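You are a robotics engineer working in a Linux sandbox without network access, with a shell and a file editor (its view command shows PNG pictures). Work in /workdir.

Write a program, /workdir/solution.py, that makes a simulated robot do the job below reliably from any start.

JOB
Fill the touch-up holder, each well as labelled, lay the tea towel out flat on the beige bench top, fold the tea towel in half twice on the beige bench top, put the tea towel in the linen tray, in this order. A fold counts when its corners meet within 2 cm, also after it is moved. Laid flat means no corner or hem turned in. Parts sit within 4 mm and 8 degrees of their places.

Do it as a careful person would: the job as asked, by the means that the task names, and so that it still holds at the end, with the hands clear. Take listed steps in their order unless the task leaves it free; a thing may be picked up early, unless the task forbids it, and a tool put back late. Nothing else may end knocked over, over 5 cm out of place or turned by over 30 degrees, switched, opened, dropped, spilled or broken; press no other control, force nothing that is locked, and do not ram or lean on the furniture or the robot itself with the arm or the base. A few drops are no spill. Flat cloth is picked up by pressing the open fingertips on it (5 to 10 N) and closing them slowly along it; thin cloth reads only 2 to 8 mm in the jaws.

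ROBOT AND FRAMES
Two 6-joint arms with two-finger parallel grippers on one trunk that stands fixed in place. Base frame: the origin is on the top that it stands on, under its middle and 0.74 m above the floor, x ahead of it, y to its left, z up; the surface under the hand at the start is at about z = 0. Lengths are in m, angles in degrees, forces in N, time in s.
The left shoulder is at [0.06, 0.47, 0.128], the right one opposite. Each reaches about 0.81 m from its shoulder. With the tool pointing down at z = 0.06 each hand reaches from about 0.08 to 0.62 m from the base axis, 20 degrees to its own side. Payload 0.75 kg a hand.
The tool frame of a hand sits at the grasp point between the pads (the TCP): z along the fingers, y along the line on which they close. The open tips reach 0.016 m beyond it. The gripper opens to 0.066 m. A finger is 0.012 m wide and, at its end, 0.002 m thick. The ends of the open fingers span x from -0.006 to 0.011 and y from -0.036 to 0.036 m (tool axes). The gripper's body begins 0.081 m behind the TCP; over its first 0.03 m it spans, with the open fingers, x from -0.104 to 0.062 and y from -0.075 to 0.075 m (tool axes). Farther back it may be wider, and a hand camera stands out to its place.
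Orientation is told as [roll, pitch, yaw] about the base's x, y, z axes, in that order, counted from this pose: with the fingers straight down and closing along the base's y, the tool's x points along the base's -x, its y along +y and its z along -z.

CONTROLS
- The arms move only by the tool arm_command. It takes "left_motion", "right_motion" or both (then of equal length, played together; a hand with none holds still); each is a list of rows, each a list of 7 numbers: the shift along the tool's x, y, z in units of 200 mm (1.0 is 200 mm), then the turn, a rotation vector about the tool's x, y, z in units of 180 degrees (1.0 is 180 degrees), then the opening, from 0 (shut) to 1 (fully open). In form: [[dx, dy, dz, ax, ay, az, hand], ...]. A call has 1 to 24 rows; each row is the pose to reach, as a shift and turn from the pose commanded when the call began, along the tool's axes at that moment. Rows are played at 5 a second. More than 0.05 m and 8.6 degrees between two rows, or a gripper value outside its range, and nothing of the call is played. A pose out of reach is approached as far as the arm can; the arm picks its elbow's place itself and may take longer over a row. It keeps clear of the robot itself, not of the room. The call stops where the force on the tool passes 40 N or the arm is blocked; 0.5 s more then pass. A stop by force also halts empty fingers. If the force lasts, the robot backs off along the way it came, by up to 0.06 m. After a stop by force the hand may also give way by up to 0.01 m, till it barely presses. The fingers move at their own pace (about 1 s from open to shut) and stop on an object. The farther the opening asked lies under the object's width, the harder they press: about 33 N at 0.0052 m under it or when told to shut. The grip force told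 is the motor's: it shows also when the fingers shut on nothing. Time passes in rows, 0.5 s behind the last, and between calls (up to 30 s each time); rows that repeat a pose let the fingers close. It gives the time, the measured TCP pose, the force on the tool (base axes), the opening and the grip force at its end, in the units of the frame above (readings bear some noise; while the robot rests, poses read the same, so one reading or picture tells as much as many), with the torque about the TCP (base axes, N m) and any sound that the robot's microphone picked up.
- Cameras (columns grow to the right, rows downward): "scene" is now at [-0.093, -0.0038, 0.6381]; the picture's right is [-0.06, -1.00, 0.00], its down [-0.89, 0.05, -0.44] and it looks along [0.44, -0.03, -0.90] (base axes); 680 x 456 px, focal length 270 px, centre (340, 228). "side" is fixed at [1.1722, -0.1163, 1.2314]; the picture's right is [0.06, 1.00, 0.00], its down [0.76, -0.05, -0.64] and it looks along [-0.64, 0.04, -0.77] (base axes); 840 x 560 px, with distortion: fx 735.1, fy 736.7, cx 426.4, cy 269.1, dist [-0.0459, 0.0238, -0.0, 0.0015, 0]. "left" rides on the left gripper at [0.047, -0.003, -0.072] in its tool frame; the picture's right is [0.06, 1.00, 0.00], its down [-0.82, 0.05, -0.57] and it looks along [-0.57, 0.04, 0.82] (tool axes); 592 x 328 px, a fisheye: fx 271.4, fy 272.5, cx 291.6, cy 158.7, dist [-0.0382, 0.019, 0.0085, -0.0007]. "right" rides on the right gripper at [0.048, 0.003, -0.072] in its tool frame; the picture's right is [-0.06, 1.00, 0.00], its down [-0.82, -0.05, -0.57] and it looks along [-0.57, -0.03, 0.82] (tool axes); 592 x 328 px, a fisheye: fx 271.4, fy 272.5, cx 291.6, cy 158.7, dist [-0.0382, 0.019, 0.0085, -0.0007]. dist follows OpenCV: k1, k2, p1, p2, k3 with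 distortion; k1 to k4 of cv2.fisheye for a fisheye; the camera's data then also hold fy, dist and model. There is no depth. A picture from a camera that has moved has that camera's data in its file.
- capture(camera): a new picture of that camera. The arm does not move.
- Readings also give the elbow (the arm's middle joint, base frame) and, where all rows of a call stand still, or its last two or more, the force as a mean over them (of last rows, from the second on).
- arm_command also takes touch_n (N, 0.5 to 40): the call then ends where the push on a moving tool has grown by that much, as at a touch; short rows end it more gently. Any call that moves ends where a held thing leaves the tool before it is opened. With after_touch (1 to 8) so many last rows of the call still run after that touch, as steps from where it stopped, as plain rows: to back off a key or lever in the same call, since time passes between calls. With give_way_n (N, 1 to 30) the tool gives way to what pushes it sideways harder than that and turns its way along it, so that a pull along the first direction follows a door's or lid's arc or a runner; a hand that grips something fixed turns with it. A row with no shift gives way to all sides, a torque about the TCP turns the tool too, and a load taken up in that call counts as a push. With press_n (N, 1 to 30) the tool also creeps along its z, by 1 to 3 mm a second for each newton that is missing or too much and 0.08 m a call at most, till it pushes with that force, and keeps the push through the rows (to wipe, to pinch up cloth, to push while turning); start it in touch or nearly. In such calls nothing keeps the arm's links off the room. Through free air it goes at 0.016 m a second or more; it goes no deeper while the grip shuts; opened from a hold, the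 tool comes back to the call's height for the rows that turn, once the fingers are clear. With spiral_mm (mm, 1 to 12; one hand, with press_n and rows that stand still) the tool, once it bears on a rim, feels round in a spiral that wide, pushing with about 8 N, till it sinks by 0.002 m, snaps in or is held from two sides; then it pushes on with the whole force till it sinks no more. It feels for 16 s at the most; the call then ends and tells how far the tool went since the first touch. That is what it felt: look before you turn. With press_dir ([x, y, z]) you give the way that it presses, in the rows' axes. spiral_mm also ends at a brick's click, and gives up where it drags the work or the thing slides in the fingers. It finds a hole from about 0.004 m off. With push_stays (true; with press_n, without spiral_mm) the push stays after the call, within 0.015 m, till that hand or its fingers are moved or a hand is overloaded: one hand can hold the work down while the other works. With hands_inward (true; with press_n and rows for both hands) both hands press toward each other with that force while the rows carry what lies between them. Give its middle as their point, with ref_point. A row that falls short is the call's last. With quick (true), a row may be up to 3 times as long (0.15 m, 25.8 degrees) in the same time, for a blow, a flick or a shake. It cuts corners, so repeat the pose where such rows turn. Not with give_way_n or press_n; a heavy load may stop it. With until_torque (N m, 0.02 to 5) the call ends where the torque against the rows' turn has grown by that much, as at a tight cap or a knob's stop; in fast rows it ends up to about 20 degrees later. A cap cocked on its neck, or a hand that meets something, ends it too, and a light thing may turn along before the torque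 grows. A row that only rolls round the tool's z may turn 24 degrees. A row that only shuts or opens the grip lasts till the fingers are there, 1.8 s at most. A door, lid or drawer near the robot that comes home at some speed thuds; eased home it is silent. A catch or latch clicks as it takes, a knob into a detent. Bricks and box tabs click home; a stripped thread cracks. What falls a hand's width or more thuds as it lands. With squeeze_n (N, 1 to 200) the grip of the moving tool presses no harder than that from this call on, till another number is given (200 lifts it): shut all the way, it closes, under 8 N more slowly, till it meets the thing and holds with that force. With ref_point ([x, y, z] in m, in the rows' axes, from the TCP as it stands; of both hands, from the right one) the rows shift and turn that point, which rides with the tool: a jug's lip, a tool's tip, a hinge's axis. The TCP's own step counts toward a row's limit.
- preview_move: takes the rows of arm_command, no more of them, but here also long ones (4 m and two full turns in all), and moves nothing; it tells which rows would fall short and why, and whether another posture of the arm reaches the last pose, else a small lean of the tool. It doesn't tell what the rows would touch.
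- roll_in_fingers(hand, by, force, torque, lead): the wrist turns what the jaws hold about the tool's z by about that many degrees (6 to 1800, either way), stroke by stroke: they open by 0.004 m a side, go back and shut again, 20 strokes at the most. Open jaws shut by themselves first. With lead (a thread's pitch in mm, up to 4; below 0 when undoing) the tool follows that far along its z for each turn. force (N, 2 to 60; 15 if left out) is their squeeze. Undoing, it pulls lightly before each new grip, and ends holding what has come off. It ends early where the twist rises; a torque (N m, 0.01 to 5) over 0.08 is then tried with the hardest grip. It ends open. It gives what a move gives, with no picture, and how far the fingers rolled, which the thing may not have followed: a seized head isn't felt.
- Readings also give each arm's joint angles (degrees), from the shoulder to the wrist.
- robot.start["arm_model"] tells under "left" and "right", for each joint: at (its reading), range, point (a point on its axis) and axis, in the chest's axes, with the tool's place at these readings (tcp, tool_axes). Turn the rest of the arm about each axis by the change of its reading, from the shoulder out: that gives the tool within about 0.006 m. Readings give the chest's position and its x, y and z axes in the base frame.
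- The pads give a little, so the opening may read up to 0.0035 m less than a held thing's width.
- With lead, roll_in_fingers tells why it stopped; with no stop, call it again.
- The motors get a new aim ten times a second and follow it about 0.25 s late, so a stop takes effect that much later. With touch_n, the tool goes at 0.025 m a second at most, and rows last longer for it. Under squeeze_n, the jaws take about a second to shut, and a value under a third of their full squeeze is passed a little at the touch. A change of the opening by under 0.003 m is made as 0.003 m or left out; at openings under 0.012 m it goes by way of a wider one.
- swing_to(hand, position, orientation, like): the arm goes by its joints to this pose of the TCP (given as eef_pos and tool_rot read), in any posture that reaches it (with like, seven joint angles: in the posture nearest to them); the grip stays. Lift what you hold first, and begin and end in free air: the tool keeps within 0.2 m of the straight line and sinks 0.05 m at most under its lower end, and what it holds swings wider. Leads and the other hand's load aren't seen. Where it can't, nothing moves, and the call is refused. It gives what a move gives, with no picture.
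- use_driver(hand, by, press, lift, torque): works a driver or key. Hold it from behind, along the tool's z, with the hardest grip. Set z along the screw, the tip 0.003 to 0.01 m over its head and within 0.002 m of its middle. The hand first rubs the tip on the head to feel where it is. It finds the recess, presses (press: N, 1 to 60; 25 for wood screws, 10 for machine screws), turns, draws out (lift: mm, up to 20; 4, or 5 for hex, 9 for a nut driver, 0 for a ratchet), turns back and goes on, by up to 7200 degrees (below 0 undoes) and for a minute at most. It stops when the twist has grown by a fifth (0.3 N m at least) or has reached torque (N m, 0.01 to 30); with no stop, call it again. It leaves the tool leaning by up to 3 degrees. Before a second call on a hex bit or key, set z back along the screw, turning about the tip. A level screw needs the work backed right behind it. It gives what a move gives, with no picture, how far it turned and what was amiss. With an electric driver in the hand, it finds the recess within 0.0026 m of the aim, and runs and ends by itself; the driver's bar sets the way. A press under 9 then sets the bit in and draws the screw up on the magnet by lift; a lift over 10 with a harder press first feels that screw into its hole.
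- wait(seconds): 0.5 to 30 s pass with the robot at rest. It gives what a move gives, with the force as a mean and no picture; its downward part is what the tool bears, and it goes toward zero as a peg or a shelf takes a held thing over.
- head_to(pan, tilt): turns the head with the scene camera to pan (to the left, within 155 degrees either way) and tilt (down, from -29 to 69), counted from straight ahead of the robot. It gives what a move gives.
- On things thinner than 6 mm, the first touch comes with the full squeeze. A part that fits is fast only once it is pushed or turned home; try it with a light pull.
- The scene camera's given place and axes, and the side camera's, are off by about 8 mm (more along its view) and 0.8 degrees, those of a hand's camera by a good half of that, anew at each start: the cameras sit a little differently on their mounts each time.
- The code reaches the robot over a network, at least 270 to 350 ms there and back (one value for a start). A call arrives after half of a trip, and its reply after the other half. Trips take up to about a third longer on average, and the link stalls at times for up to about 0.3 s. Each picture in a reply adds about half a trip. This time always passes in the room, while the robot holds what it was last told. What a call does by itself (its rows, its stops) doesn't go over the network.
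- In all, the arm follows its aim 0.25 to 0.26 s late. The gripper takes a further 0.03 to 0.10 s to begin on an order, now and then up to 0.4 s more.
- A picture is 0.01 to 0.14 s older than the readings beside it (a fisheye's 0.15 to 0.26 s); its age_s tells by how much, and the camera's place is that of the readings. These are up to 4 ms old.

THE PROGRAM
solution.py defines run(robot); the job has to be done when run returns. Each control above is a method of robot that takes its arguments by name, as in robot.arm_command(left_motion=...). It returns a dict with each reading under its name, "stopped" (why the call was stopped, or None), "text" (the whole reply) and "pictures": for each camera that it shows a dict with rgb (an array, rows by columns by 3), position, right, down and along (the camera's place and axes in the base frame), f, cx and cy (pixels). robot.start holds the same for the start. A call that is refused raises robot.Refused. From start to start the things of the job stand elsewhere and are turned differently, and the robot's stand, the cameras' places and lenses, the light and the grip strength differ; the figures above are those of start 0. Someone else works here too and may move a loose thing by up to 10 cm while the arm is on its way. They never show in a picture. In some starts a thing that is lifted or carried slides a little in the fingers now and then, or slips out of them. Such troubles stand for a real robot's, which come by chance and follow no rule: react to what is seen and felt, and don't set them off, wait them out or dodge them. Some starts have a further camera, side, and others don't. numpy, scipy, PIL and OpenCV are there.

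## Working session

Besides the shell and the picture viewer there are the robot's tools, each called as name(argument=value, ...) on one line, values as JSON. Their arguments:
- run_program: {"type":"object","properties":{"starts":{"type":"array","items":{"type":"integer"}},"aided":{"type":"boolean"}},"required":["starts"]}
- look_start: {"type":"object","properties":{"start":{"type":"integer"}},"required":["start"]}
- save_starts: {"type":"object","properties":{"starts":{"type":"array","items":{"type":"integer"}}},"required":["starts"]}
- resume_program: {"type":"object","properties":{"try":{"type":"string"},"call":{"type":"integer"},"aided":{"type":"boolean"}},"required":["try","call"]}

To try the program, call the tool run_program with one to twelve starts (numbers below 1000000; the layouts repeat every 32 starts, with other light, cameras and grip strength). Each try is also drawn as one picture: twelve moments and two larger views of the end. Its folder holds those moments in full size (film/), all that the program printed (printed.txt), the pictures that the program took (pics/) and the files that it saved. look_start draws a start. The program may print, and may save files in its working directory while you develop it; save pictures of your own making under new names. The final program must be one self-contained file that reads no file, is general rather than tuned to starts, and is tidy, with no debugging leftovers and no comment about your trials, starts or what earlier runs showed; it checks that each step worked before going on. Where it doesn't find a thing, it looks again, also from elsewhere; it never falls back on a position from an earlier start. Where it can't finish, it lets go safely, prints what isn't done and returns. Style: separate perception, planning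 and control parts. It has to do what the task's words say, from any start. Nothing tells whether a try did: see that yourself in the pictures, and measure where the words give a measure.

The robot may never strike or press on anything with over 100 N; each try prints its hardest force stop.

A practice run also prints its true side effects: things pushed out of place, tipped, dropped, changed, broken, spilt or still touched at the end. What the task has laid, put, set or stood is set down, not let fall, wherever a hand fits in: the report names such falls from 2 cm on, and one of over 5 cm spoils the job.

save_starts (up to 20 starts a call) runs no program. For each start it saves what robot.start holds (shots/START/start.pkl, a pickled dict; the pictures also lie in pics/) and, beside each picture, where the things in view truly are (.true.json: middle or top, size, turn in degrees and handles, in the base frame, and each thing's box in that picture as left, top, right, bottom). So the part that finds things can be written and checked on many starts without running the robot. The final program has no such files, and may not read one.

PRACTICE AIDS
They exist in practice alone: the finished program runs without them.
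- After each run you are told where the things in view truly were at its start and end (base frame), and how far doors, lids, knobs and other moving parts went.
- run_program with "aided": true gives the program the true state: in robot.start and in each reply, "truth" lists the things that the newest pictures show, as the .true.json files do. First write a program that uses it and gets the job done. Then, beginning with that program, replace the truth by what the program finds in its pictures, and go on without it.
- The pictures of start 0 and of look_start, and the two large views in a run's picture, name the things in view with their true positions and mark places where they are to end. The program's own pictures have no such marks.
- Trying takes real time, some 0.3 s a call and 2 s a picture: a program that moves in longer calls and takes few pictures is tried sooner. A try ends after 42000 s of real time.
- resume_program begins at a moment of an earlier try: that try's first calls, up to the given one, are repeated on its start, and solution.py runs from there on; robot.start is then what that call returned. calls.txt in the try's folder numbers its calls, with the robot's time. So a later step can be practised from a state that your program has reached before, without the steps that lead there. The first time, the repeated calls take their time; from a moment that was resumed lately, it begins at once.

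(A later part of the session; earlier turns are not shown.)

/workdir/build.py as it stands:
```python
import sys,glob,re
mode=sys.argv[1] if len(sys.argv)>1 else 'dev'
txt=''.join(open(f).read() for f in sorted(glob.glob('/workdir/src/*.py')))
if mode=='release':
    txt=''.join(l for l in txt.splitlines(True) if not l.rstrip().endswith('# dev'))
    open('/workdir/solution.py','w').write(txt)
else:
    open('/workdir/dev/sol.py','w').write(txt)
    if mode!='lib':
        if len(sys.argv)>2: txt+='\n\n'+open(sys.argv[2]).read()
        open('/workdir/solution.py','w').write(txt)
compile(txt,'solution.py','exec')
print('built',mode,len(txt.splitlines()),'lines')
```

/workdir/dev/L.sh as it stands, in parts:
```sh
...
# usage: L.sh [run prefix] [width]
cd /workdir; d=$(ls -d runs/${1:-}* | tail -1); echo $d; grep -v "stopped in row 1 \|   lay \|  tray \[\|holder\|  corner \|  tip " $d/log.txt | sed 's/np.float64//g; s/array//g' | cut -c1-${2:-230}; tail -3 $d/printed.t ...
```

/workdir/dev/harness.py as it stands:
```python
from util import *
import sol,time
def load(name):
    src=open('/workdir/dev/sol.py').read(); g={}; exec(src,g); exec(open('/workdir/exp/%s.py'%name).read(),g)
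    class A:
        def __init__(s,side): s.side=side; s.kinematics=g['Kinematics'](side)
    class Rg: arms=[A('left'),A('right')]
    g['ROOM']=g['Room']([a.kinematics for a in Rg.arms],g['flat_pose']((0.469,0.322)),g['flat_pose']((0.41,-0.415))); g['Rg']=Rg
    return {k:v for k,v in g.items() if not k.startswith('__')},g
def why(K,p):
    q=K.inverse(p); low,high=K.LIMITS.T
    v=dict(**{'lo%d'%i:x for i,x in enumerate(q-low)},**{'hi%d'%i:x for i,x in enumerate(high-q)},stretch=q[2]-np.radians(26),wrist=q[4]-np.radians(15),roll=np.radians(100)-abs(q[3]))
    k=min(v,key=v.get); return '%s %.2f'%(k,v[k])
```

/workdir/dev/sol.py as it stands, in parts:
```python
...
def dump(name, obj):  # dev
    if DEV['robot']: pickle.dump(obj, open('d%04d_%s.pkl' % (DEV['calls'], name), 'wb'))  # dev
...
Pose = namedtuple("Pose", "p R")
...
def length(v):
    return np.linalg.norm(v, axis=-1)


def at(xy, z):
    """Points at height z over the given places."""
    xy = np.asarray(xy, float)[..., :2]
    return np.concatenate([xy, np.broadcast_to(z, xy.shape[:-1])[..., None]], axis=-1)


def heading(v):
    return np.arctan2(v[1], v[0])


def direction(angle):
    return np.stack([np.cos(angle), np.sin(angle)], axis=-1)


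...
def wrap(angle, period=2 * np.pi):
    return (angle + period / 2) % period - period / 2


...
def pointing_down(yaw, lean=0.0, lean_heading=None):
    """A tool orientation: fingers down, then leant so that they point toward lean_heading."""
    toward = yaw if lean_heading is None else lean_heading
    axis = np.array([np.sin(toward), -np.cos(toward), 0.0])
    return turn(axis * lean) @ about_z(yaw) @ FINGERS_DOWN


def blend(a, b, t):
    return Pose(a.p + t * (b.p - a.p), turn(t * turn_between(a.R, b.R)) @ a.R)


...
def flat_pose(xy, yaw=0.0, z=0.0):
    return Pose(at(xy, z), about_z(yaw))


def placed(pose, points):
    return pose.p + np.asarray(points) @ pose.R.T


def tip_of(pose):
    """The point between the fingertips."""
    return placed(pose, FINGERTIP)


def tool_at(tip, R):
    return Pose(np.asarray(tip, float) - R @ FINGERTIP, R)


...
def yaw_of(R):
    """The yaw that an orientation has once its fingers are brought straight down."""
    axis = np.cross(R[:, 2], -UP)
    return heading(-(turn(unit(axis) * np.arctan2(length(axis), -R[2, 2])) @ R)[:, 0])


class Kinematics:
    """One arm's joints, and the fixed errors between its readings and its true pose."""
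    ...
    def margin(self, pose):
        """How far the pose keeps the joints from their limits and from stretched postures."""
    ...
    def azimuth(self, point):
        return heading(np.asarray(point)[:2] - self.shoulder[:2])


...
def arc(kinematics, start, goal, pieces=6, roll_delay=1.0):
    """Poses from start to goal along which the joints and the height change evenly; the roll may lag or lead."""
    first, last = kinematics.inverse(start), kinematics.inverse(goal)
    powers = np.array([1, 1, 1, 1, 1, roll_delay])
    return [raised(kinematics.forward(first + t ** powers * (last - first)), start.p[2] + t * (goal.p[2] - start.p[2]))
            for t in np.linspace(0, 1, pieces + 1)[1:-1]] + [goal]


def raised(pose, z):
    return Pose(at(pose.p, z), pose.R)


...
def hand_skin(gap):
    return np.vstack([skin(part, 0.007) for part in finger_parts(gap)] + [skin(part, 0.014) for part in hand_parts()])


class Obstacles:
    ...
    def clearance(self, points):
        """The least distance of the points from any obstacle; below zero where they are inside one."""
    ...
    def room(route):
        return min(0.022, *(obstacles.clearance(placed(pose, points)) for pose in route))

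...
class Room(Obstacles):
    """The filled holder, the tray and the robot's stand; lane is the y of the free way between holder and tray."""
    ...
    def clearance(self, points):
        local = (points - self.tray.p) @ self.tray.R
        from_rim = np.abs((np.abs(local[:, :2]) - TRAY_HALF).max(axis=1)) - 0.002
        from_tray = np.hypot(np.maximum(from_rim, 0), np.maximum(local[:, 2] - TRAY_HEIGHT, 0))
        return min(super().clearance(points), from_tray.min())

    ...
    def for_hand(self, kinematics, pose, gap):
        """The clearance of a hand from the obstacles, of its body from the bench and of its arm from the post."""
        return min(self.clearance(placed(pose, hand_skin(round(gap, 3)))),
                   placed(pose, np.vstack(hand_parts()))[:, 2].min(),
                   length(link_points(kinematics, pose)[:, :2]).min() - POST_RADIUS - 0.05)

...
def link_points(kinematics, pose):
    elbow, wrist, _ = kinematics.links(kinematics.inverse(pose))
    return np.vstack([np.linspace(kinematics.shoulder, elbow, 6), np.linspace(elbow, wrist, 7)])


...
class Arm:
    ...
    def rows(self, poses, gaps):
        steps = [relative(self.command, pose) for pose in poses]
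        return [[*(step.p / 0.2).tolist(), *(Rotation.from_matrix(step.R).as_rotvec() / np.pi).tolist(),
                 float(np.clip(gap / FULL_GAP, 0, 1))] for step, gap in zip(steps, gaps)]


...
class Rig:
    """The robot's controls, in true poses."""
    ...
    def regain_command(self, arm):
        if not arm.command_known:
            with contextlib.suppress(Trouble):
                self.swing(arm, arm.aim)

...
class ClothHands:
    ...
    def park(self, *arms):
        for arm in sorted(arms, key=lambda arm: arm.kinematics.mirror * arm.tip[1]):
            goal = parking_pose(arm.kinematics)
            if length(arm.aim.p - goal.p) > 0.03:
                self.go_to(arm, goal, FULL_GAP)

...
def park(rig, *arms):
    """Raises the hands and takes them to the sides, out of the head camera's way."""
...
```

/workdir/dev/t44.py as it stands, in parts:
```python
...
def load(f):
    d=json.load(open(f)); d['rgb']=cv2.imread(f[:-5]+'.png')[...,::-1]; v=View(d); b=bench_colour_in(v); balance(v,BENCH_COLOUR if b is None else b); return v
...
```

```bash
cd /workdir; cat > exp/pv.py <<'E'
def run(robot):
    rig=Rig(robot)
    for a in rig.arms: rig.regain_command(a)
    park(rig,*rig.arms)
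    rng=np.random.default_rng(0); out=[]
    while len(out)<330:
        arm=rig.right; K=arm.kinematics
        foot=len(out)<200
        c=K.shoulder[:2] if foot else np.zeros(2)
        az=rng.uniform(-0.3,1.7) if foot else rng.uniform(-1.2,0.6)
        z=rng.choice([0.0,0.0,0.04,0.08,0.15,0.25,0.33])
        yaw=K.azimuth(c+0.15*direction(az))+rng.uniform(-2.4,2.4)
        R=pointing_down(yaw,rng.choice([0,0,0.4,-0.4]),rng.uniform(-3.14,3.14))
        far,near=(tool_at(at(c+r*direction(az),z),R) for r in ((0.26,0.09) if foot else (0.24,0.03)))
        if K.margin(far)<0.1: continue
        route=arc(K,arm.command,raised(far,max(z,0.2)),3)+[far]+[blend(far,near,t) for t in np.arange(1,18)/17]
        try: rep=robot.preview_move(right_motion=arm.rows(route,[0.05]*len(route)))
        except robot.Refused as e: print('ref',e); continue
        out.append(dict(foot=foot,route=[tuple(p) for p in route],text=rep['text']))
    pickle.dump(out,open('pv.pkl','wb')); print(out[0]['text']); print(out[-1]['text'])
E
python3 build.py dev exp/pv.py
```

```text
built dev 2976 lines
```

run_program(starts=[6], aided=true)

```text
start 6: the program ran to its end; ended at 105 s after 333 calls; force stops 0; side effects: none; picture: runs/072_start6/film.png
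truly, at the start (base frame, m): cleaner bottle middle [0.166, 0.2, 0.053], turned 84.0 degrees; swab tube middle [0.026, 0.322, 0.043], turned -158.0 degrees; cavity paint pot middle [0.213, 0.382, 0.03], turned 27.0 degrees; primer pot middle [0.274, 0.161, 0.03], turned 171.0 degrees; thinner bottle middle [0.231, 0.075, 0.04], turned -110.0 degrees; polish jar middle [0.317, 0.379, 0.028], turned 93.0 degrees; grease pot middle [0.114, 0.053, 0.028], turned 139.0 degrees; brush tube middle [0.086, 0.175, 0.043], turned 164.0 degrees; sanding paste pot middle [0.102, -0.012, 0.028], turned -157.0 degrees; tea towel middle [0.348, -0.089, 0.021], its own corners [[0.335, -0.161, 0.001], [0.218, -0.16, 0.018], [0.372, -0.018, 0.001], [0.457, -0.139, 0.005]], 25% lying open; beige bench top top [0.21, -0.12, 0.0], turned 90.0 degrees; tray top [0.36, -0.515, 0.004], turned 90.0 degrees; touch-up holder middle [0.425, 0.22, 0.016], turned 90.0 degrees; linen tray middle [0.36, -0.515, 0.015], turned 90.0 degrees
truly, at the end (base frame, m): cleaner bottle middle [0.166, 0.2, 0.053], turned 84.0 degrees; swab tube middle [0.026, 0.322, 0.043], turned -158.0 degrees; cavity paint pot middle [0.213, 0.382, 0.03], turned 27.0 degrees; primer pot middle [0.274, 0.161, 0.03], turned 171.0 degrees; thinner bottle middle [0.231, 0.075, 0.04], turned -110.0 degrees; polish jar middle [0.317, 0.379, 0.028], turned 93.0 degrees; grease pot middle [0.114, 0.053, 0.028], turned 139.0 degrees; brush tube middle [0.086, 0.175, 0.043], turned 164.0 degrees; sanding paste pot middle [0.102, -0.012, 0.028], turned -157.0 degrees; tea towel middle [0.348, -0.089, 0.021], its own corners [[0.335, -0.161, 0.001], [0.218, -0.16, 0.018], [0.372, -0.018, 0.001], [0.457, -0.139, 0.005]],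 25% lying open; beige bench top top [0.21, -0.12, 0.0], turned 90.0 degrees; tray top [0.36, -0.515, 0.004], turned 90.0 degrees; linen tray middle [0.36, -0.515, 0.015], turned 90.0 degrees; steel parts dish middle [0.07, 0.71, 0.191], turned 90.0 degrees; touch-up holder middle [0.425, 0.22, 0.016], turned 90.0 degrees
right hand would fall short: row 17, 18, 19, 20, 21 (row 17: the arm would meet the robot's body; short by 0.011 m and 0.0 degrees; no clear posture reaches the last pose from here)
right hand would fall short: row 17, 18, 19, 20, 21 (row 17: the arm would meet the robot's body; short by 0.007 m and 0.0 degrees; no clear posture reaches the last pose from here)
```

```bash
cd /workdir/dev; cat > t50.py <<'E'
from util import *
import re
out=pickle.load(open('/workdir/runs/072_start6/pv.pkl','rb'))
K=Kinematics('right'); room=Room([Kinematics('left'),K],flat_pose((0.42,0.32)),flat_pose((0.8,-0.515)))
res=[]
for o in out:
    m=re.search(r"\(row (\d+): ([^;]*); short by ([\d.]+) m",o['text'])
    if not m or 'body' not in m.group(2): continue
    i=int(m.group(1))-1
    if i<4: continue
    a,b=Pose(*o['route'][i-1]),Pose(*o['route'][i]); t=np.clip(1-float(m.group(3))/length(a.p-b.p),0,1)
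    p=blend(a,b,t); pts=placed(p,hand_skin(0.05))
    c=K.shoulder[:2] if o['foot'] else np.zeros(2)
    res.append((o['foot'],tip_of(p)[2],length(tip_of(p)[:2]-c),room.for_hand(K,p,0.05),room.clearance(pts),length(link_points(K,p)[:,:2]).min(),np.degrees(wrap(yaw_of(p.R)-K.azimuth(p.p))),np.degrees(heading(tip_of(p)[:2]-c)),K.margin(p)))
r=np.array(res); np.save('/workdir/tmp/pv.npy',r)
for foot in (1,0):
  for z in (0,0.04,0.08,0.15,0.25,0.33):
    s=r[(r[:,0]==foot)&(abs(r[:,1]-z)<0.01)]
    if len(s): print(foot,z,len(s),'r',np.percentile(s[:,2]*1000,[0,50,100]).round(),'clear',np.sort(s[:,3]*1000).round().astype(int))
E
python3 t50.py
```

```text
1 0 54 r [116. 170. 219.] clear [-11  -9  -9  -8  -8  -7  -6  -6  -5  -4  -4  -3  -3  -3  -3  -2  -2  -2  -2  -2  -2  -2  -1  -1  -1  -1  -1   0   0   0   0   1   1   1   1   1   2   2   2   3   3   3   3   3   3   3   3   4   5
   5   7   7   7   9]
1 0.04 30 r [115. 168. 198.] clear [-18 -11  -7  -4  -3  -2  -1  -1   0   2   2   5   5   5   7   8  10  10  12  12  13  13  13  14  14  14  14  15  16  16]
1 0.08 28 r [ 97. 142. 160.] clear [-23 -15 -10 -10 -10  -9  -8  -7  -7  -6  -3  -1  -1   1   2   4   4   7   7   7   8   9  10  10  11  11  15  15]
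1 0.15 2 r [96. 96. 97.] clear [-15 -13]
0 0 40 r [ 41. 104. 185.] clear [-41 -39 -37 -33 -33 -33 -32 -30 -29 -27 -27 -25 -24 -23 -23 -22 -21 -19 -16 -16 -15 -15 -15 -15 -14 -13 -13 -13 -13 -11 -11  -9  -8  -7  -7  -4  -3  -1  -1   2]
0 0.04 17 r [ 55.  92. 166.] clear [-54 -42 -40 -37 -36 -31 -31 -30 -30 -30 -29 -29 -28 -23 -20 -19 -15]
0 0.08 17 r [ 36.  74. 162.] clear [-81 -42 -41 -41 -41 -39 -39 -39 -37 -36 -35 -35 -34 -34 -32 -30 -28]
0 0.15 14 r [33. 51. 92.] clear [-62 -47 -46 -46 -43 -42 -42 -42 -42 -42 -41 -41 -41 -40]
0 0.25 2 r [49. 52. 55.] clear [-39 -38]
0 0.33 1 r [82. 82. 82.] clear [-41]
```

```bash
cd /workdir/dev; cat > t51.py <<'E'
from util import *
import re
out=pickle.load(open('/workdir/runs/072_start6/pv.pkl','rb'))
K=Kinematics('right'); P={0:[],1:[]}
for o in out:
    m=re.search(r"\(row (\d+): ([^;]*); short by ([\d.]+) m",o['text'])
    if not m or 'body' not in m.group(2): continue
    i=int(m.group(1))-1
    if i<4: continue
    a,b=Pose(*o['route'][i-1]),Pose(*o['route'][i]); t=np.clip(1-float(m.group(3))/length(a.p-b.p),0,1)
    p=blend(a,b,t); pts=placed(p,hand_skin(0.05)); c=K.shoulder[:2] if o['foot'] else np.zeros(2)
    P[int(o['foot'])].append((length(pts[:,:2]-c),pts[:,2],length(link_points(K,p)[:,:2]).min()))
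def clear(S,cols):
    res=[]
    for r,z,_ in S:
        a=r[:,None]-cols[:,0]; b=z[:,None]-cols[:,1]
        res.append((np.hypot(np.maximum(a,0),np.maximum(b,0))+np.minimum(np.maximum(a,b),0)).min())
    return np.array(res)*1000
pc=lambda x:np.percentile(x,[0,10,50,90,100]).round()
for cols in ([(.11,.075),(.08,.11),(.06,.18)],[(.11,.095),(.08,.12),(.06,.18)],[(.115,.09),(.06,.18)],[(.115,.10),(.06,.18)],[(.11,.10),(.06,.18)],[(.11,.11),(.06,.18)],[(.113,.105),(.06,.18)],[(.113,.12),(.06,.18)]):
    print(cols,pc(clear(P[1],np.array(cols))))
L=np.array([s[2] for s in P[0]])*1000; print('links',np.sort(L).round())
for cols in ([(.043,1),(.06,.04)],[(.03,1),(.06,.04)],[(.025,1),(.06,.04)],[(.025,1),(.06,.06)],[(.03,1),(.05,.06)]):
    c=clear(P[0],np.array(cols)); print(cols,pc(c),[pc(np.minimum(c,L-m)) for m in (55,65,75)])
E
python3 t51.py
```

```text
[(0.11, 0.075), (0.08, 0.11), (0.06, 0.18)] [-23.  -9.   1.  12.  16.]
[(0.11, 0.095), (0.08, 0.12), (0.06, 0.18)] [-24. -16.  -3.   4.  11.]
[(0.115, 0.09), (0.06, 0.18)] [-23. -13.  -6.   2.   6.]
[(0.115, 0.1), (0.06, 0.18)] [-24. -20.  -8.  -1.   5.]
[(0.11, 0.1), (0.06, 0.18)] [-24. -16.  -4.   3.  10.]
[(0.11, 0.11), (0.06, 0.18)] [-32. -21. -10.   0.  10.]
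[(0.113, 0.105), (0.06, 0.18)] [-29. -18.  -8.  -1.   7.]
[(0.113, 0.12), (0.06, 0.18)] [-42. -26. -14.  -4.   7.]
links [  4.  23.  31.  38.  39.  39.  44.  46.  47.  50.  50.  51.  52.  52.  52.  54.  66.  66.  68.  69.  70.  72.  74.  76.  77.  80.  80.  80.  81.  83.  83.  84.  85.  87.  87.  88.  89.  90.  91.
  91.  92.  93.  96.  96.  96.  97.  97.  98.  98.  99. 100. 102. 102. 102. 104. 105. 106. 106. 107. 108. 111. 112. 112. 112. 112. 113. 113. 114. 115. 115. 116. 116. 116. 117. 124. 125. 125. 125.
 127. 128. 132. 140. 141. 145. 150. 152. 153. 154. 165. 167. 167.]
[(0.043, 1), (0.06, 0.04)] [-43. -41. -31. -11.   2.] [array([-51., -42., -31., -11.,   2.]), array([-61., -42., -31., -11.,   2.]), array([-71., -42., -31., -11.,   2.])]
[(0.03, 1), (0.06, 0.04)] [-30. -28. -18.  -1.   4.] [array([-51., -29., -18.,  -1.,   4.]), array([-61., -29., -18.,  -1.,   4.]), array([-71., -29., -18.,  -1.,   4.])]
[(0.025, 1), (0.06, 0.04)] [-25. -23. -13.   1.   4.] [array([-51., -24., -13.,   1.,   4.]), array([-61., -24., -13.,   1.,   4.]), array([-71., -25., -13.,   1.,   4.])]
[(0.025, 1), (0.06, 0.06)] [-25. -23. -13.  -5.  -1.] [array([-51., -24., -13.,  -5.,  -1.]), array([-61., -24., -13.,  -5.,  -1.]), array([-71., -25., -13.,  -5.,  -1.])]
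[(0.03, 1), (0.05, 0.06)] [-30. -28. -18.  -1.   8.] [array([-51., -29., -18.,  -1.,   8.]), array([-61., -29., -18.,  -1.,   8.]), array([-71., -29., -18.,  -1.,   8.])]
```

```bash
cd /workdir; cat dev/t45.py; grep -n "FOOT_RADIUS\|POST_RADIUS" src/*.py
```

```text
from harness import *
KL,KR=Kinematics('left'),Kinematics('right'); Ks=[KL,KR]
for cx,cy in itertools.product((0.26,0.21),(-0.02,-0.07,-0.12)):
    room=Room(Ks,flat_pose((cx+0.215,cy+0.34)),flat_pose((cx+0.15,cy-0.395))); lane=room.lane
    res=[]
    for x,dy,ang in ((0.25,0,0),(0.24,-0.02,3),(0.24,0.02,-3),(0.375,0,0),(0.385,0.02,3),(0.385,-0.02,-3)):
        u=direction(np.pi/2+np.radians(ang)); c=np.array([x,lane+dy])
        res.append(plan_fold(Ks,room,FIRST_FOLD,np.array([c+0.2175*u,c-0.2175*u])) is not None)
    pin=[]
    for x,w in ((0.10,-1),(0.53,1)):
        for k,s in zip(Ks,(1,-1)):
            inw=unit(np.array([-w,-s])); p=plan_pinch(k,room,at(np.array([x,lane+s*0.2175])+0.035*inw,0.),inw,0.05,30); pin.append(None if p is None else round(np.degrees(np.arccos(-p.R[2,2]))))
    lay=[]
    for x0,x1,half,top,yaws in ((0.125,0.475,.18,.262,(-45,45)),(0.49,0.14,.18,.262,(45,-45)),(0.49,0.165,.235,.24,(0,0))):
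        hs=[Hand(k,reaching(k,np.array([x0,lane+s*half,0.3]),pointing_down(np.radians(y)))) for k,s,y in zip(Ks,(1,-1),yaws)]
        lay.append([round(room.for_route(k,r),3) for k,r in zip(Ks,plan_lay(hs,x1,top))])
    print('RES',cx,cy,res,pin,lay)
src/20_see_base.py:8:POST_RADIUS = 0.035
src/20_see_base.py:9:FOOT_RADIUS = 0.11
src/20_see_base.py:50:    return [foot + ring(FOOT_RADIUS, 0.01), foot + np.vstack([ring(0.075, 0.0), ring(0.07, 0.16)])]
src/30_plan.py:69:        columns = [(0.0, 0.0, POST_RADIUS + 0.008, 1.0), (0.0, 0.0, 0.06, 0.04)]
src/30_plan.py:71:            columns += [(*kinematics.shoulder[:2], *size) for size in ((FOOT_RADIUS, 0.075), (0.08, 0.11), (0.06, 0.18))]
src/31_plan_towel.py:35:                   length(link_points(kinematics, pose)[:, :2]).min() - POST_RADIUS - 0.05)
```

```bash
cd /workdir; grep -n -B6 -A2 "is stretched\|joint 5 at\|slipped out\|cannot get a view\|not where it was\|corner is out of" runs/071_start6/log.txt | grep -v "holder\|tray \[\|stopped in row" | sed 's/np.float64//g; s/array//g' | cut -c1-210 | head -90
```

```text
450-[758 1376] STEP folds 0 TRUE [[151, -378, 8], [319, -211, 14], [138, 139, 10], [363, -39, 6]] 01 237 32 287 03 400 12 394 02 517 13 178 open 0.56 top 0.025
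451-[758 1376]   head size [522. 241.] shortfall 152 area 0.071 [ 0.2436 -0.125 ] lane -0.139
452-[758 1376]   hems []
453:[758 1376] TROUBLE the right hand cannot get a view
454-[759 1376] trouble TRUE [[151, -378, 8], [319, -211, 14], [138, 139, 10], [363, -39, 6]] 01 237 32 287 03 400 12 394 02 517 13 178 open 0.56 top 0.025
458-[760 1376] STEP folds 0 TRUE [[151, -378, 8], [319, -211, 14], [138, 139, 10], [363, -39, 6]] 01 237 32 287 03 400 12 394 02 517 13 178 open 0.56 top 0.025
459-[760 1376]   head size [522. 243.] shortfall 154 area 0.071 [ 0.2446 -0.125 ] lane -0.139
460-[760 1376]   hems []
461:[760 1376] TROUBLE the right hand cannot get a view
462-[761 1376] trouble TRUE [[151, -378, 8], [319, -211, 14], [138, 139, 10], [363, -39, 6]] 01 237 32 287 03 400 12 394 02 517 13 178 open 0.56 top 0.025
--
837-[1713 3213]   TAKE right Pinch(inset=0.024, gap=0.038, press=6) gap 0.008 lean 0
838-[1726 3231]    pull [0.306 0.315 0.324 0.334 0.345 0.354 0.364 0.373 0.384 0.391 0.399] [15.3 16.1 16.8 16.6 15.7 16.7 16.7 17.3 16.5 19.1 21.2] 0.0029 0.0034
839-[1727 3231] taut TRUE [[394, -331, 173], [375, -317, 302], [339, 37, 179], [375, 68, 246]] 01 131 32 82 03 406 12 376 02 372 13 389 open 0.18 top 0.35
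840-[1733 3247]   hang 0.427 true 0.379 [ 0.2571 -0.0896  0.5292]
841-[1734 3247] hang TRUE [[272, -106, 394], [269, -86, 527], [212, -84, 162], [216, -109, 148]] 01 135 32 29 03 252 12 369 02 241 13 383 open 0.1 top 0.559
842-[1737 3254] trail TRUE [[271, -385, 1], [265, -365, 122], [215, -115, 1], [208, -118, 5]] 01 123 32 9 03 274 12 282 02 276 13 279 open 0.36 top 0.164
843:[1737 3254] TROUBLE the left hand cannot get a view
844-[1738 3254] trouble TRUE [[271, -385, 1], [265, -365, 122], [215, -115, 1], [208, -118, 5]] 01 123 32 9 03 274 12 282 02 276 13 279 open 0.36 top 0.164
--
851-[1745 3269]   tip right [ 0.2622 -0.1191] angle 144 corner 2 off [48. -3.] z 1 head corner 2 off [47. -5.] z 1
853-[1751 3280]   TAKE right Pinch(inset=0.024, gap=0.038, press=6) gap 0.0018 lean 0
854-[1753 3286]   hang 0.370 true 0.431 [ 0.254  -0.0899  0.5271]
855-[1754 3286] hang TRUE [[227, -104, 172], [291, -127, 96], [230, -110, 272], [258, -102, 505]] 01 102 32 235 03 334 12 187 02 100 13 411 open 0.15 top 0.526
857:[1755 3289] TROUBLE the towel slipped out of the fingers
858-[1756 3289] trouble TRUE [[227, -77, 1], [295, -125, 1], [221, -76, 1], [225, -54, 42]] 01 83 32 47 03 47 12 89 02 6 13 108 open 0.19 top 0.078
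859:[1758 3293]    SHORT right hand out of reach, approached as far as the arm can row 1 (row 1: the arm is stretched; short by 0.014 m and 0.0 degrees)
--
866-[1763 3304]   tip right [ 0.23   -0.0101] angle 145 corner 3 off [ 5. 44.] z 42 head corner 3 off [12. 33.] z 42
868-[1773 3320]   TAKE right Pinch(inset=0.024, gap=0.038, press=6) gap 0.0106 lean 0
869-[1775 3326]   hang 0.403 true 0.383 [ 0.2523 -0.0893  0.5285]
870-[1776 3326] hang TRUE [[226, -95, 256], [265, -151, 145], [221, -114, 264], [252, -107, 476]] 01 130 32 214 03 222 12 132 02 21 13 334 open 0.15 top 0.542
871-[1780 3333] trail TRUE [[233, -207, 1], [285, -180, 7], [248, -266, 1], [255, -400, 95]] 01 59 32 164 03 216 12 94 02 61 13 239 open 0.26 top 0.149
872:[1780 3333] TROUBLE the towel's corner is out of reach
873-[1781 3333] trouble TRUE [[233, -207, 1], [285, -180, 7], [248, -266, 1], [255, -400, 95]] 01 59 32 164 03 216 12 94 02 61 13 239 open 0.26 top 0.149
877-[1786 3344] STEP folds 0 TRUE [[235, -205, 1], [286, -180, 8], [248, -263, 1], [271, -372, 42]] 01 57 32 119 03 176 12 92 02 59 13 196 open 0.27 top 0.079
878-[1786 3344]   head size [292. 202.] shortfall 59 area 0.043 [ 0.295 -0.312] lane -0.140
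879-[1786 3344]   hems []
880:[1788 3348] TROUBLE the towel's corner is not where it was
881-[1789 3348] trouble TRUE [[235, -205, 1], [286, -180, 8], [248, -263, 1], [271, -372, 42]] 01 57 32 119 03 176 12 92 02 59 13 196 open 0.27 top 0.079
--
888-[1793 3356]   tip right [ 0.2377 -0.2125] angle 103 corner 0 off [ 3. -7.] z 1 head corner 0 off [ 3. -4.] z 1
890-[1799 3368]   TAKE right Pinch(inset=0.024, gap=0.038, press=6) gap 0.0029 lean 0
891-[1801 3373]   hang 0.495 true 0.474 [ 0.2536 -0.094   0.5284]
892-[1802 3373] hang TRUE [[244, -88, 553], [293, -114, 277], [289, -137, 55], [265, -85, 156]] 01 282 32 116 03 398 12 223 02 502 13 128 open 0.09 top 0.553
893-[1805 3379] trail TRUE [[248, -357, 225], [292, -365, 9], [270, -213, 1], [206, -210, 16]] 01 221 32 66 03 259 12 154 02 267 13 177 open 0.21 top 0.225
894:[1805 3379] TROUBLE the towel's corner is out of reach
895-[1806 3379] trouble TRUE [[248, -357, 224], [292, -365, 9], [270, -213, 1], [206, -210, 16]] 01 220 32 66 03 258 12 154 02 266 13 177 open 0.21 top 0.225
--
1072-[2311 4392] hang TRUE [[190, -209, 106], [312, -145, 184], [246, -181, 523], [189, -182, 322]] 01 158 32 209 03 218 12 347 02 422 13 189 open 0.1 top 0.557
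1073-[2314 4398] trail TRUE [[187, -168, 4], [313, -111, 1], [245, 101, 204], [279, 35, 13]] 01 138 32 205 03 223 12 301 02 340 13 150 open 0.25 top 0.218
1074-[2316 4403]   tip right [ 0.2792 -0.2214] angle 113 corner 0 off [ 92. -53.] z 4 head corner 0 off [100. -66.] z 4
1076-[2322 4426]   TAKE right Pinch(inset=0.024, gap=0.038, press=6) gap 0.0069 lean 0
1078:[2332 4441] TROUBLE the towel slipped out of the fingers
1079-[2333 4441] trouble TRUE [[319, -122, 9], [431, 76, 1], [359, 75, 312], [425, 112, 80]] 01 228 32 244 03 267 12 319 02 364 13 87 open 0.25 top 0.329
1080:[2337 4449]    SHORT right hand out of reach, approached as far as the arm can row 2 (row 2: joint 5 at its end (1 is at the shoulder); short by 0.009 m and 0.0 degrees)
```

```bash
cd /workdir; grep "pull \[\|taut TRUE\|hang 0\|  tip \|TAKE [lr]" runs/071_start6/log.txt | sed 's/np.float64//g; s/array//g; s/pull \[[^]]*\] \[[^]]*\]/pull/; s/TRUE \[\[.*\]\]//; s/Pinch(inset=//' | cut -c1-150 | sed -n 1,130p
```

```text
[249 410]   tip right [ 0.227  -0.1577] angle 76 corner 1 off [9. 2.] z 18 head corner 1 off [11. -9.] z 18
[255 422]   TAKE right 0.024, gap=0.038, press=6) gap 0.002 lean 0
[257 428]   hang 0.465 true 0.428 [ 0.2537 -0.0904  0.5243]
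[263 439]   tip left [ 0.2166 -0.0266] angle 97 corner 3 off [ 5. -1.] z 1 head corner 3 off [ 2. -4.] z 1
[270 454]   TAKE left 0.024, gap=0.038, press=6) gap 0.0 lean 0
[272 456]   tip left [ 0.2288 -0.0433] angle 123 corner 3 off [ 5. -7.] z 16 head corner 3 off [-7.  9.] z 16
[278 475]   TAKE left 0.032, gap=0.05, press=7) gap 0.0031 lean 0
[293 496]    pull 0.0031 0.0018
[294 496] taut  01 283 32 265 03 398 12 398 02 165 13 520 open 0.19 top 0.353
[311 529]   tip left [0.1348 0.1117] angle 88 corner 3 off [ 4. -1.] z 1 head corner 3 off [ 0. -3.] z 1
[317 544]   TAKE left 0.024, gap=0.038, press=6) gap 0.0 lean 0
[319 546]   tip left [0.1562 0.1143] angle 97 corner 3 off [ 3. -2.] z 1 head corner 3 off [-18.  -4.] z 1
[325 558]   TAKE left 0.032, gap=0.05, press=7) gap 0.0028 lean 0
[328 565]   hang 0.500 true 0.434 [ 0.2515 -0.1848  0.5273]
[334 576]   tip right [ 0.1972 -0.2458] angle 132 corner 1 off [ 11. -19.] z 1 head corner 1 off [ 10. -21.] z 1
[340 586]   TAKE right 0.024, gap=0.038, press=6) gap 0.0024 lean 0
[352 604]    pull 0.002 0.0024
[353 604] taut  01 227 32 281 03 396 12 361 02 165 13 495 open 0.2 top 0.347
[370 638]   tip left [0.1763 0.0295] angle 106 corner 3 off [ 4. -1.] z 1 head corner 3 off [-1. -3.] z 1
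[376 655]   TAKE left 0.024, gap=0.038, press=6) gap 0.002 lean 0
[378 661]   hang 0.500 true 0.487 [ 0.2493 -0.1836  0.5257]
[384 672]   tip right [ 0.1879 -0.2796] angle 85 corner 1 off [-1.  1.] z 8 head corner 1 off [ 12. -17.] z 8
[394 690]   TAKE right 0.024, gap=0.038, press=6) gap 0.0139 lean 0
[405 706]    pull 0.002 0.0137
[406 706] taut  01 274 32 293 03 415 12 412 02 185 13 499 open 0.21 top 0.342
[423 738]   tip right [ 0.3576 -0.0574] angle 99 corner 2 off [ 2. -0.] z 1 head corner 2 off [ 0. -3.] z 1
[429 750]   TAKE right 0.024, gap=0.038, press=6) gap 0.0022 lean 0
[431 756]   hang 0.483 true 0.498 [ 0.2529 -0.0912  0.524 ]
[437 768]   tip left [ 0.2568 -0.1283] angle 127 corner 1 off [13. -2.] z 19 head corner 1 off [10. -6.] z 19
[443 781]   TAKE left 0.024, gap=0.038, press=6) gap 0.0 lean 25
[445 783]   tip left [ 0.2401 -0.1338] angle 131 corner 1 off [14.  0.] z 13 head corner 0 off [ 1. 23.] z 2
[451 803]   TAKE left 0.032, gap=0.05, press=7) gap 0.0024 lean 25
[462 819]    pull 0.0024 0.0022
[463 819] taut  01 253 32 277 03 409 12 359 02 441 13 488 open 0.13 top 0.336
[469 835]   hang 0.486 true 0.458 [ 0.2523 -0.1843  0.5279]
[475 846]   tip right [ 0.3446 -0.1756] angle 105 corner 3 off [3. 1.] z 5 head corner 3 off [ 5. -3.] z 5
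[481 860]   TAKE right 0.024, gap=0.038, press=6) gap 0.0 lean 0
[483 861]   tip right [ 0.3492 -0.1762] angle 103 corner 3 off [2. 2.] z 5 head corner 3 off [-2.  2.] z 5
[489 876]   TAKE right 0.032, gap=0.05, press=7) gap 0.0 lean 0
[491 878]   tip right [ 0.3819 -0.1659] angle 103 corner 3 off [2. 1.] z 6 head corner 3 off [-31.  -9.] z 6
[497 898]   TAKE right 0.042, gap=0.064, press=8) gap 0.0024 lean 0
[515 922]    pull 0.0024 0.0024
[516 922] taut  01 244 32 231 03 307 12 409 02 190 13 529 open 0.24 top 0.349
[533 956]   tip right [ 0.232  -0.2285] angle 97 corner 3 off [ 3. -1.] z 1 head corner 3 off [ 2. -2.] z 1
[539 969]   TAKE right 0.024, gap=0.038, press=6) gap 0.0 lean 0
[541 971]   tip right [ 0.233 -0.238] angle 94 corner 3 off [ 3. -1.] z 3 head corner 3 off [2. 9.] z 3
[547 984]   TAKE right 0.032, gap=0.05, press=7) gap 0.0024 lean 0
[549 990]   hang 0.430 true 0.473 [ 0.2561 -0.089   0.5254]
[555 1001]   tip left [ 0.2986 -0.0064] angle 92 corner 1 off [ 5. -0.] z 2 head corner 1 off [-2. -2.] z 2
[561 1014]   TAKE left 0.024, gap=0.038, press=6) gap 0.0 lean 0
[563 1016]   tip left [ 0.3118 -0.0197] angle 115 corner 1 off [ 4. -3.] z 8 head corner 1 off [-9. 11.] z 8
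[571 1037]   TAKE left 0.032, gap=0.05, press=7) gap 0.0028 lean 0
[585 1056]    pull 0.0028 0.0022
[586 1056] taut  01 225 32 284 03 403 12 387 02 183 13 507 open 0.2 top 0.347
[603 1088]   tip right [ 0.2892 -0.1208] angle 98 corner 0 off [ 2. -3.] z 1 head corner 0 off [ 1. -6.] z 1
[609 1099]   TAKE right 0.024, gap=0.038, press=6) gap 0.0022 lean 0
[611 1104]   hang 0.500 true 0.496 [ 0.2548 -0.0913  0.5249]
[617 1116]   tip left [ 0.2422 -0.1013] angle 99 corner 2 off [ 5. -3.] z 5 head corner 2 off [ 3. -6.] z 5
[623 1128]   TAKE left 0.024, gap=0.038, press=6) gap 0.0024 lean 15
[640 1152]    pull 0.0024 0.0021
[641 1152] taut  01 240 32 289 03 350 12 426 02 470 13 173 open 0.18 top 0.338
[658 1185]   tip left [0.116  0.0665] angle 81 corner 2 off [ 6. -6.] z 11 head corner 2 off [ 6. -3.] z 11
[664 1201]   TAKE left 0.024, gap=0.038, press=6) gap 0.0028 lean 0
[667 1208]   hang 0.481 true 0.426 [ 0.2498 -0.1842  0.5275]
[673 1220]   tip right [ 0.243  -0.2638] angle 104 corner 0 off [1. 4.] z 16 head corner 0 off [10. -7.] z 16
[679 1234]   TAKE right 0.024, gap=0.038, press=6) gap 0.0022 lean 0
[690 1250]    pull 0.0027 0.0022
[691 1250] taut  01 283 32 278 03 434 12 429 02 531 13 202 open 0.14 top 0.342
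[708 1283]   tip left [0.1247 0.0943] angle 56 corner 2 off [  7. -11.] z 22 head corner 2 off [11. -5.] z 22
[715 1301]   TAKE left 0.024, gap=0.038, press=6) gap 0.0025 lean 0
[718 1307]   hang 0.496 true 0.422 [ 0.2509 -0.183   0.5239]
[724 1318]   tip right [ 0.153  -0.2315] angle 56 corner 0 off [6. 1.] z 8 head corner 0 off [ 8. -2.] z 8
[730 1331]   TAKE right 0.024, gap=0.038, press=6) gap 0.0034 lean 0
[742 1348]    pull 0.0024 0.0034
[743 1348] taut  01 253 32 271 03 409 12 402 02 526 13 184 open 0.16 top 0.347
[764 1384]   tip left [0.1408 0.1337] angle 80 corner 2 off [ 3. -5.] z 10 head corner 2 off [ 3. -1.] z 10
[770 1397]   TAKE left 0.024, gap=0.038, press=6) gap 0.0027 lean 0
[773 1404]   hang 0.500 true 0.381 [ 0.2506 -0.1875  0.5291]
[779 1415]   tip right [ 0.1507 -0.2193] angle 50 corner 0 off [5. 1.] z 7 head corner 0 off [7. 0.] z 7
[785 1428]   TAKE right 0.024, gap=0.038, press=6) gap 0.0034 lean 0
[799 1447]    pull 0.0027 0.0034
[800 1447] taut  01 262 32 272 03 410 12 383 02 532 13 164 open 0.15 top 0.348
[817 1480]   tip right [ 0.3316 -0.2301] angle 129 corner 1 off [ 7. -2.] z 14 head corner 1 off [11. -8.] z 14
[823 1491]   TAKE right 0.024, gap=0.038, press=6) gap 0.0027 lean 0
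[826 1498]   hang 0.466 true 0.438 [ 0.2562 -0.0925  0.5238]
[832 1509]   tip left [ 0.2494 -0.0814] angle 134 corner 3 off [-35.  31.] z 1 head corner 3 off [-33.  30.] z 1
[838 1522]   TAKE left 0.024, gap=0.038, press=6) gap 0.0032 lean 10
[852 1542]    pull 0.0029 0.002
[853 1542] taut  01 245 32 145 03 361 12 393 02 246 13 464 open 0.22 top 0.342
[859 1557]   hang 0.318 true 0.354 [ 0.2533 -0.1845  0.5228]
[866 1570]   tip right [ 0.2827 -0.2724] angle 136 corner 1 off [ 18. -15.] z 1 head corner 1 off [ 17. -19.] z 1
[872 1582]   TAKE right 0.024, gap=0.038, press=6) gap 0.0 lean 0
[874 1584]   tip right [ 0.2852 -0.274 ] angle 130 corner 1 off [ 15. -13.] z 1 head corner 1 off [ 13. -11.] z 1
[880 1601]   TAKE right 0.032, gap=0.05, press=7) gap 0.0 lean 0
[882 1603]   tip right [ 0.2631 -0.2718] angle 111 corner 1 off [-3. -3.] z 1 head corner 1 off [19. -5.] z 1
[888 1620]   TAKE right 0.042, gap=0.064, press=8) gap 0.0017 lean 0
[898 1634]    pull 0.0029 0.0017
[899 1634] taut  01 241 32 132 03 355 12 390 02 237 13 467 open 0.23 top 0.341
[905 1650]   hang 0.500 true 0.460 [ 0.2575 -0.0898  0.5272]
[911 1662]   tip left [ 0.2882 -0.0588] angle 95 corner 3 off [8. 1.] z 14 head corner 3 off [ 9. -5.] z 14
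[917 1673]   TAKE left 0.024, gap=0.038, press=6) gap 0.0 lean 5
[920 1680]   tip left [ 0.2879 -0.0671] angle 104 corner 3 off [ 2. -4.] z 12 head corner 3 off [2. 4.] z 12
[926 1695]   TAKE left 0.032, gap=0.05, press=7) gap 0.0027 lean 15
[941 1716]    pull 0.0022 0.0017
[942 1716] taut  01 262 32 244 03 421 12 391 02 194 13 534 open 0.19 top 0.341
[959 1749]   tip left [0.1936 0.1526] angle 79 corner 3 off [ 5. -1.] z 1 head corner 3 off [ 13. -10.] z 1
[966 1767]   TAKE left 0.024, gap=0.038, press=6) gap 0.0025 lean 0
[969 1774]   hang 0.407 true 0.410 [ 0.2527 -0.1856  0.5268]
[976 1786]   tip right [ 0.3012 -0.3017] angle 81 corner 1 off [17. -9.] z 6 head corner 1 off [ 16. -15.] z 6
[983 1800]   TAKE right 0.024, gap=0.038, press=6) gap 0.0 lean 0
[985 1802]   tip right [ 0.3045 -0.302 ] angle 83 corner 1 off [19. -3.] z 7 head corner 1 off [15. -3.] z 7
[992 1816]   TAKE right 0.032, gap=0.05, press=7) gap 0.0027 lean 0
[1004 1833]    pull 0.0025 0.0027
[1005 1833] taut  01 247 32 273 03 417 12 365 02 175 13 512 open 0.21 top 0.348
[1022 1866]   tip right [ 0.1717 -0.2477] angle 100 corner 1 off [ -4. -26.] z 3 head corner 1 off [  1. -40.] z 3
[1032 1884]   TAKE right 0.024, gap=0.038, press=6) gap 0.012 lean 0
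[1034 1889]   hang 0.449 true 0.393 [ 0.2524 -0.0879  0.5258]
[1040 1900]   tip left [ 0.2394 -0.0174] angle 77 corner 3 off [ 4. -0.] z 1 head corner 3 off [ 3. -3.] z 1
[1046 1917]   TAKE left 0.024, gap=0.038, press=6) gap 0.0032 lean 0
[1058 1934]    pull 0.0032 0.0108
[1059 1934] taut  01 237 32 251 03 373 12 405 02 185 13 517 open 0.22 top 0.35
[1076 1966]   tip right [ 0.1005 -0.273 ] angle 74 corner 1 off [-58. -17.] z 1 head corner 1 off [-57. -17.] z 1
[1082 1978]   TAKE right 0.024, gap=0.038, press=6) gap 0.0022 lean 0
[1084 1983]   hang 0.480 true 0.383 [ 0.2543 -0.0879  0.5253]
[1090 1995]   tip left [ 0.1704 -0.1034] angle 65 corner 3 off [6. 1.] z 1 head corner 3 off [ 9. -2.] z 1
[1100 2012]   TAKE left 0.024, gap=0.038, press=6) gap 0.0109 lean 10
[1115 2033]    pull 0.0109 0.0022
[1116 2033] taut  01 194 32 271 03 364 12 312 02 131 13 466 open 0.2 top 0.352
[1122 2049]   hang 0.500 true 0.483 [ 0.2514 -0.1876  0.5284]
[1128 2060]   tip right [ 0.18   -0.1793] angle 112 corner 1 off [-29. -11.] z 1 head corner 1 off [-24. -18.] z 1
```

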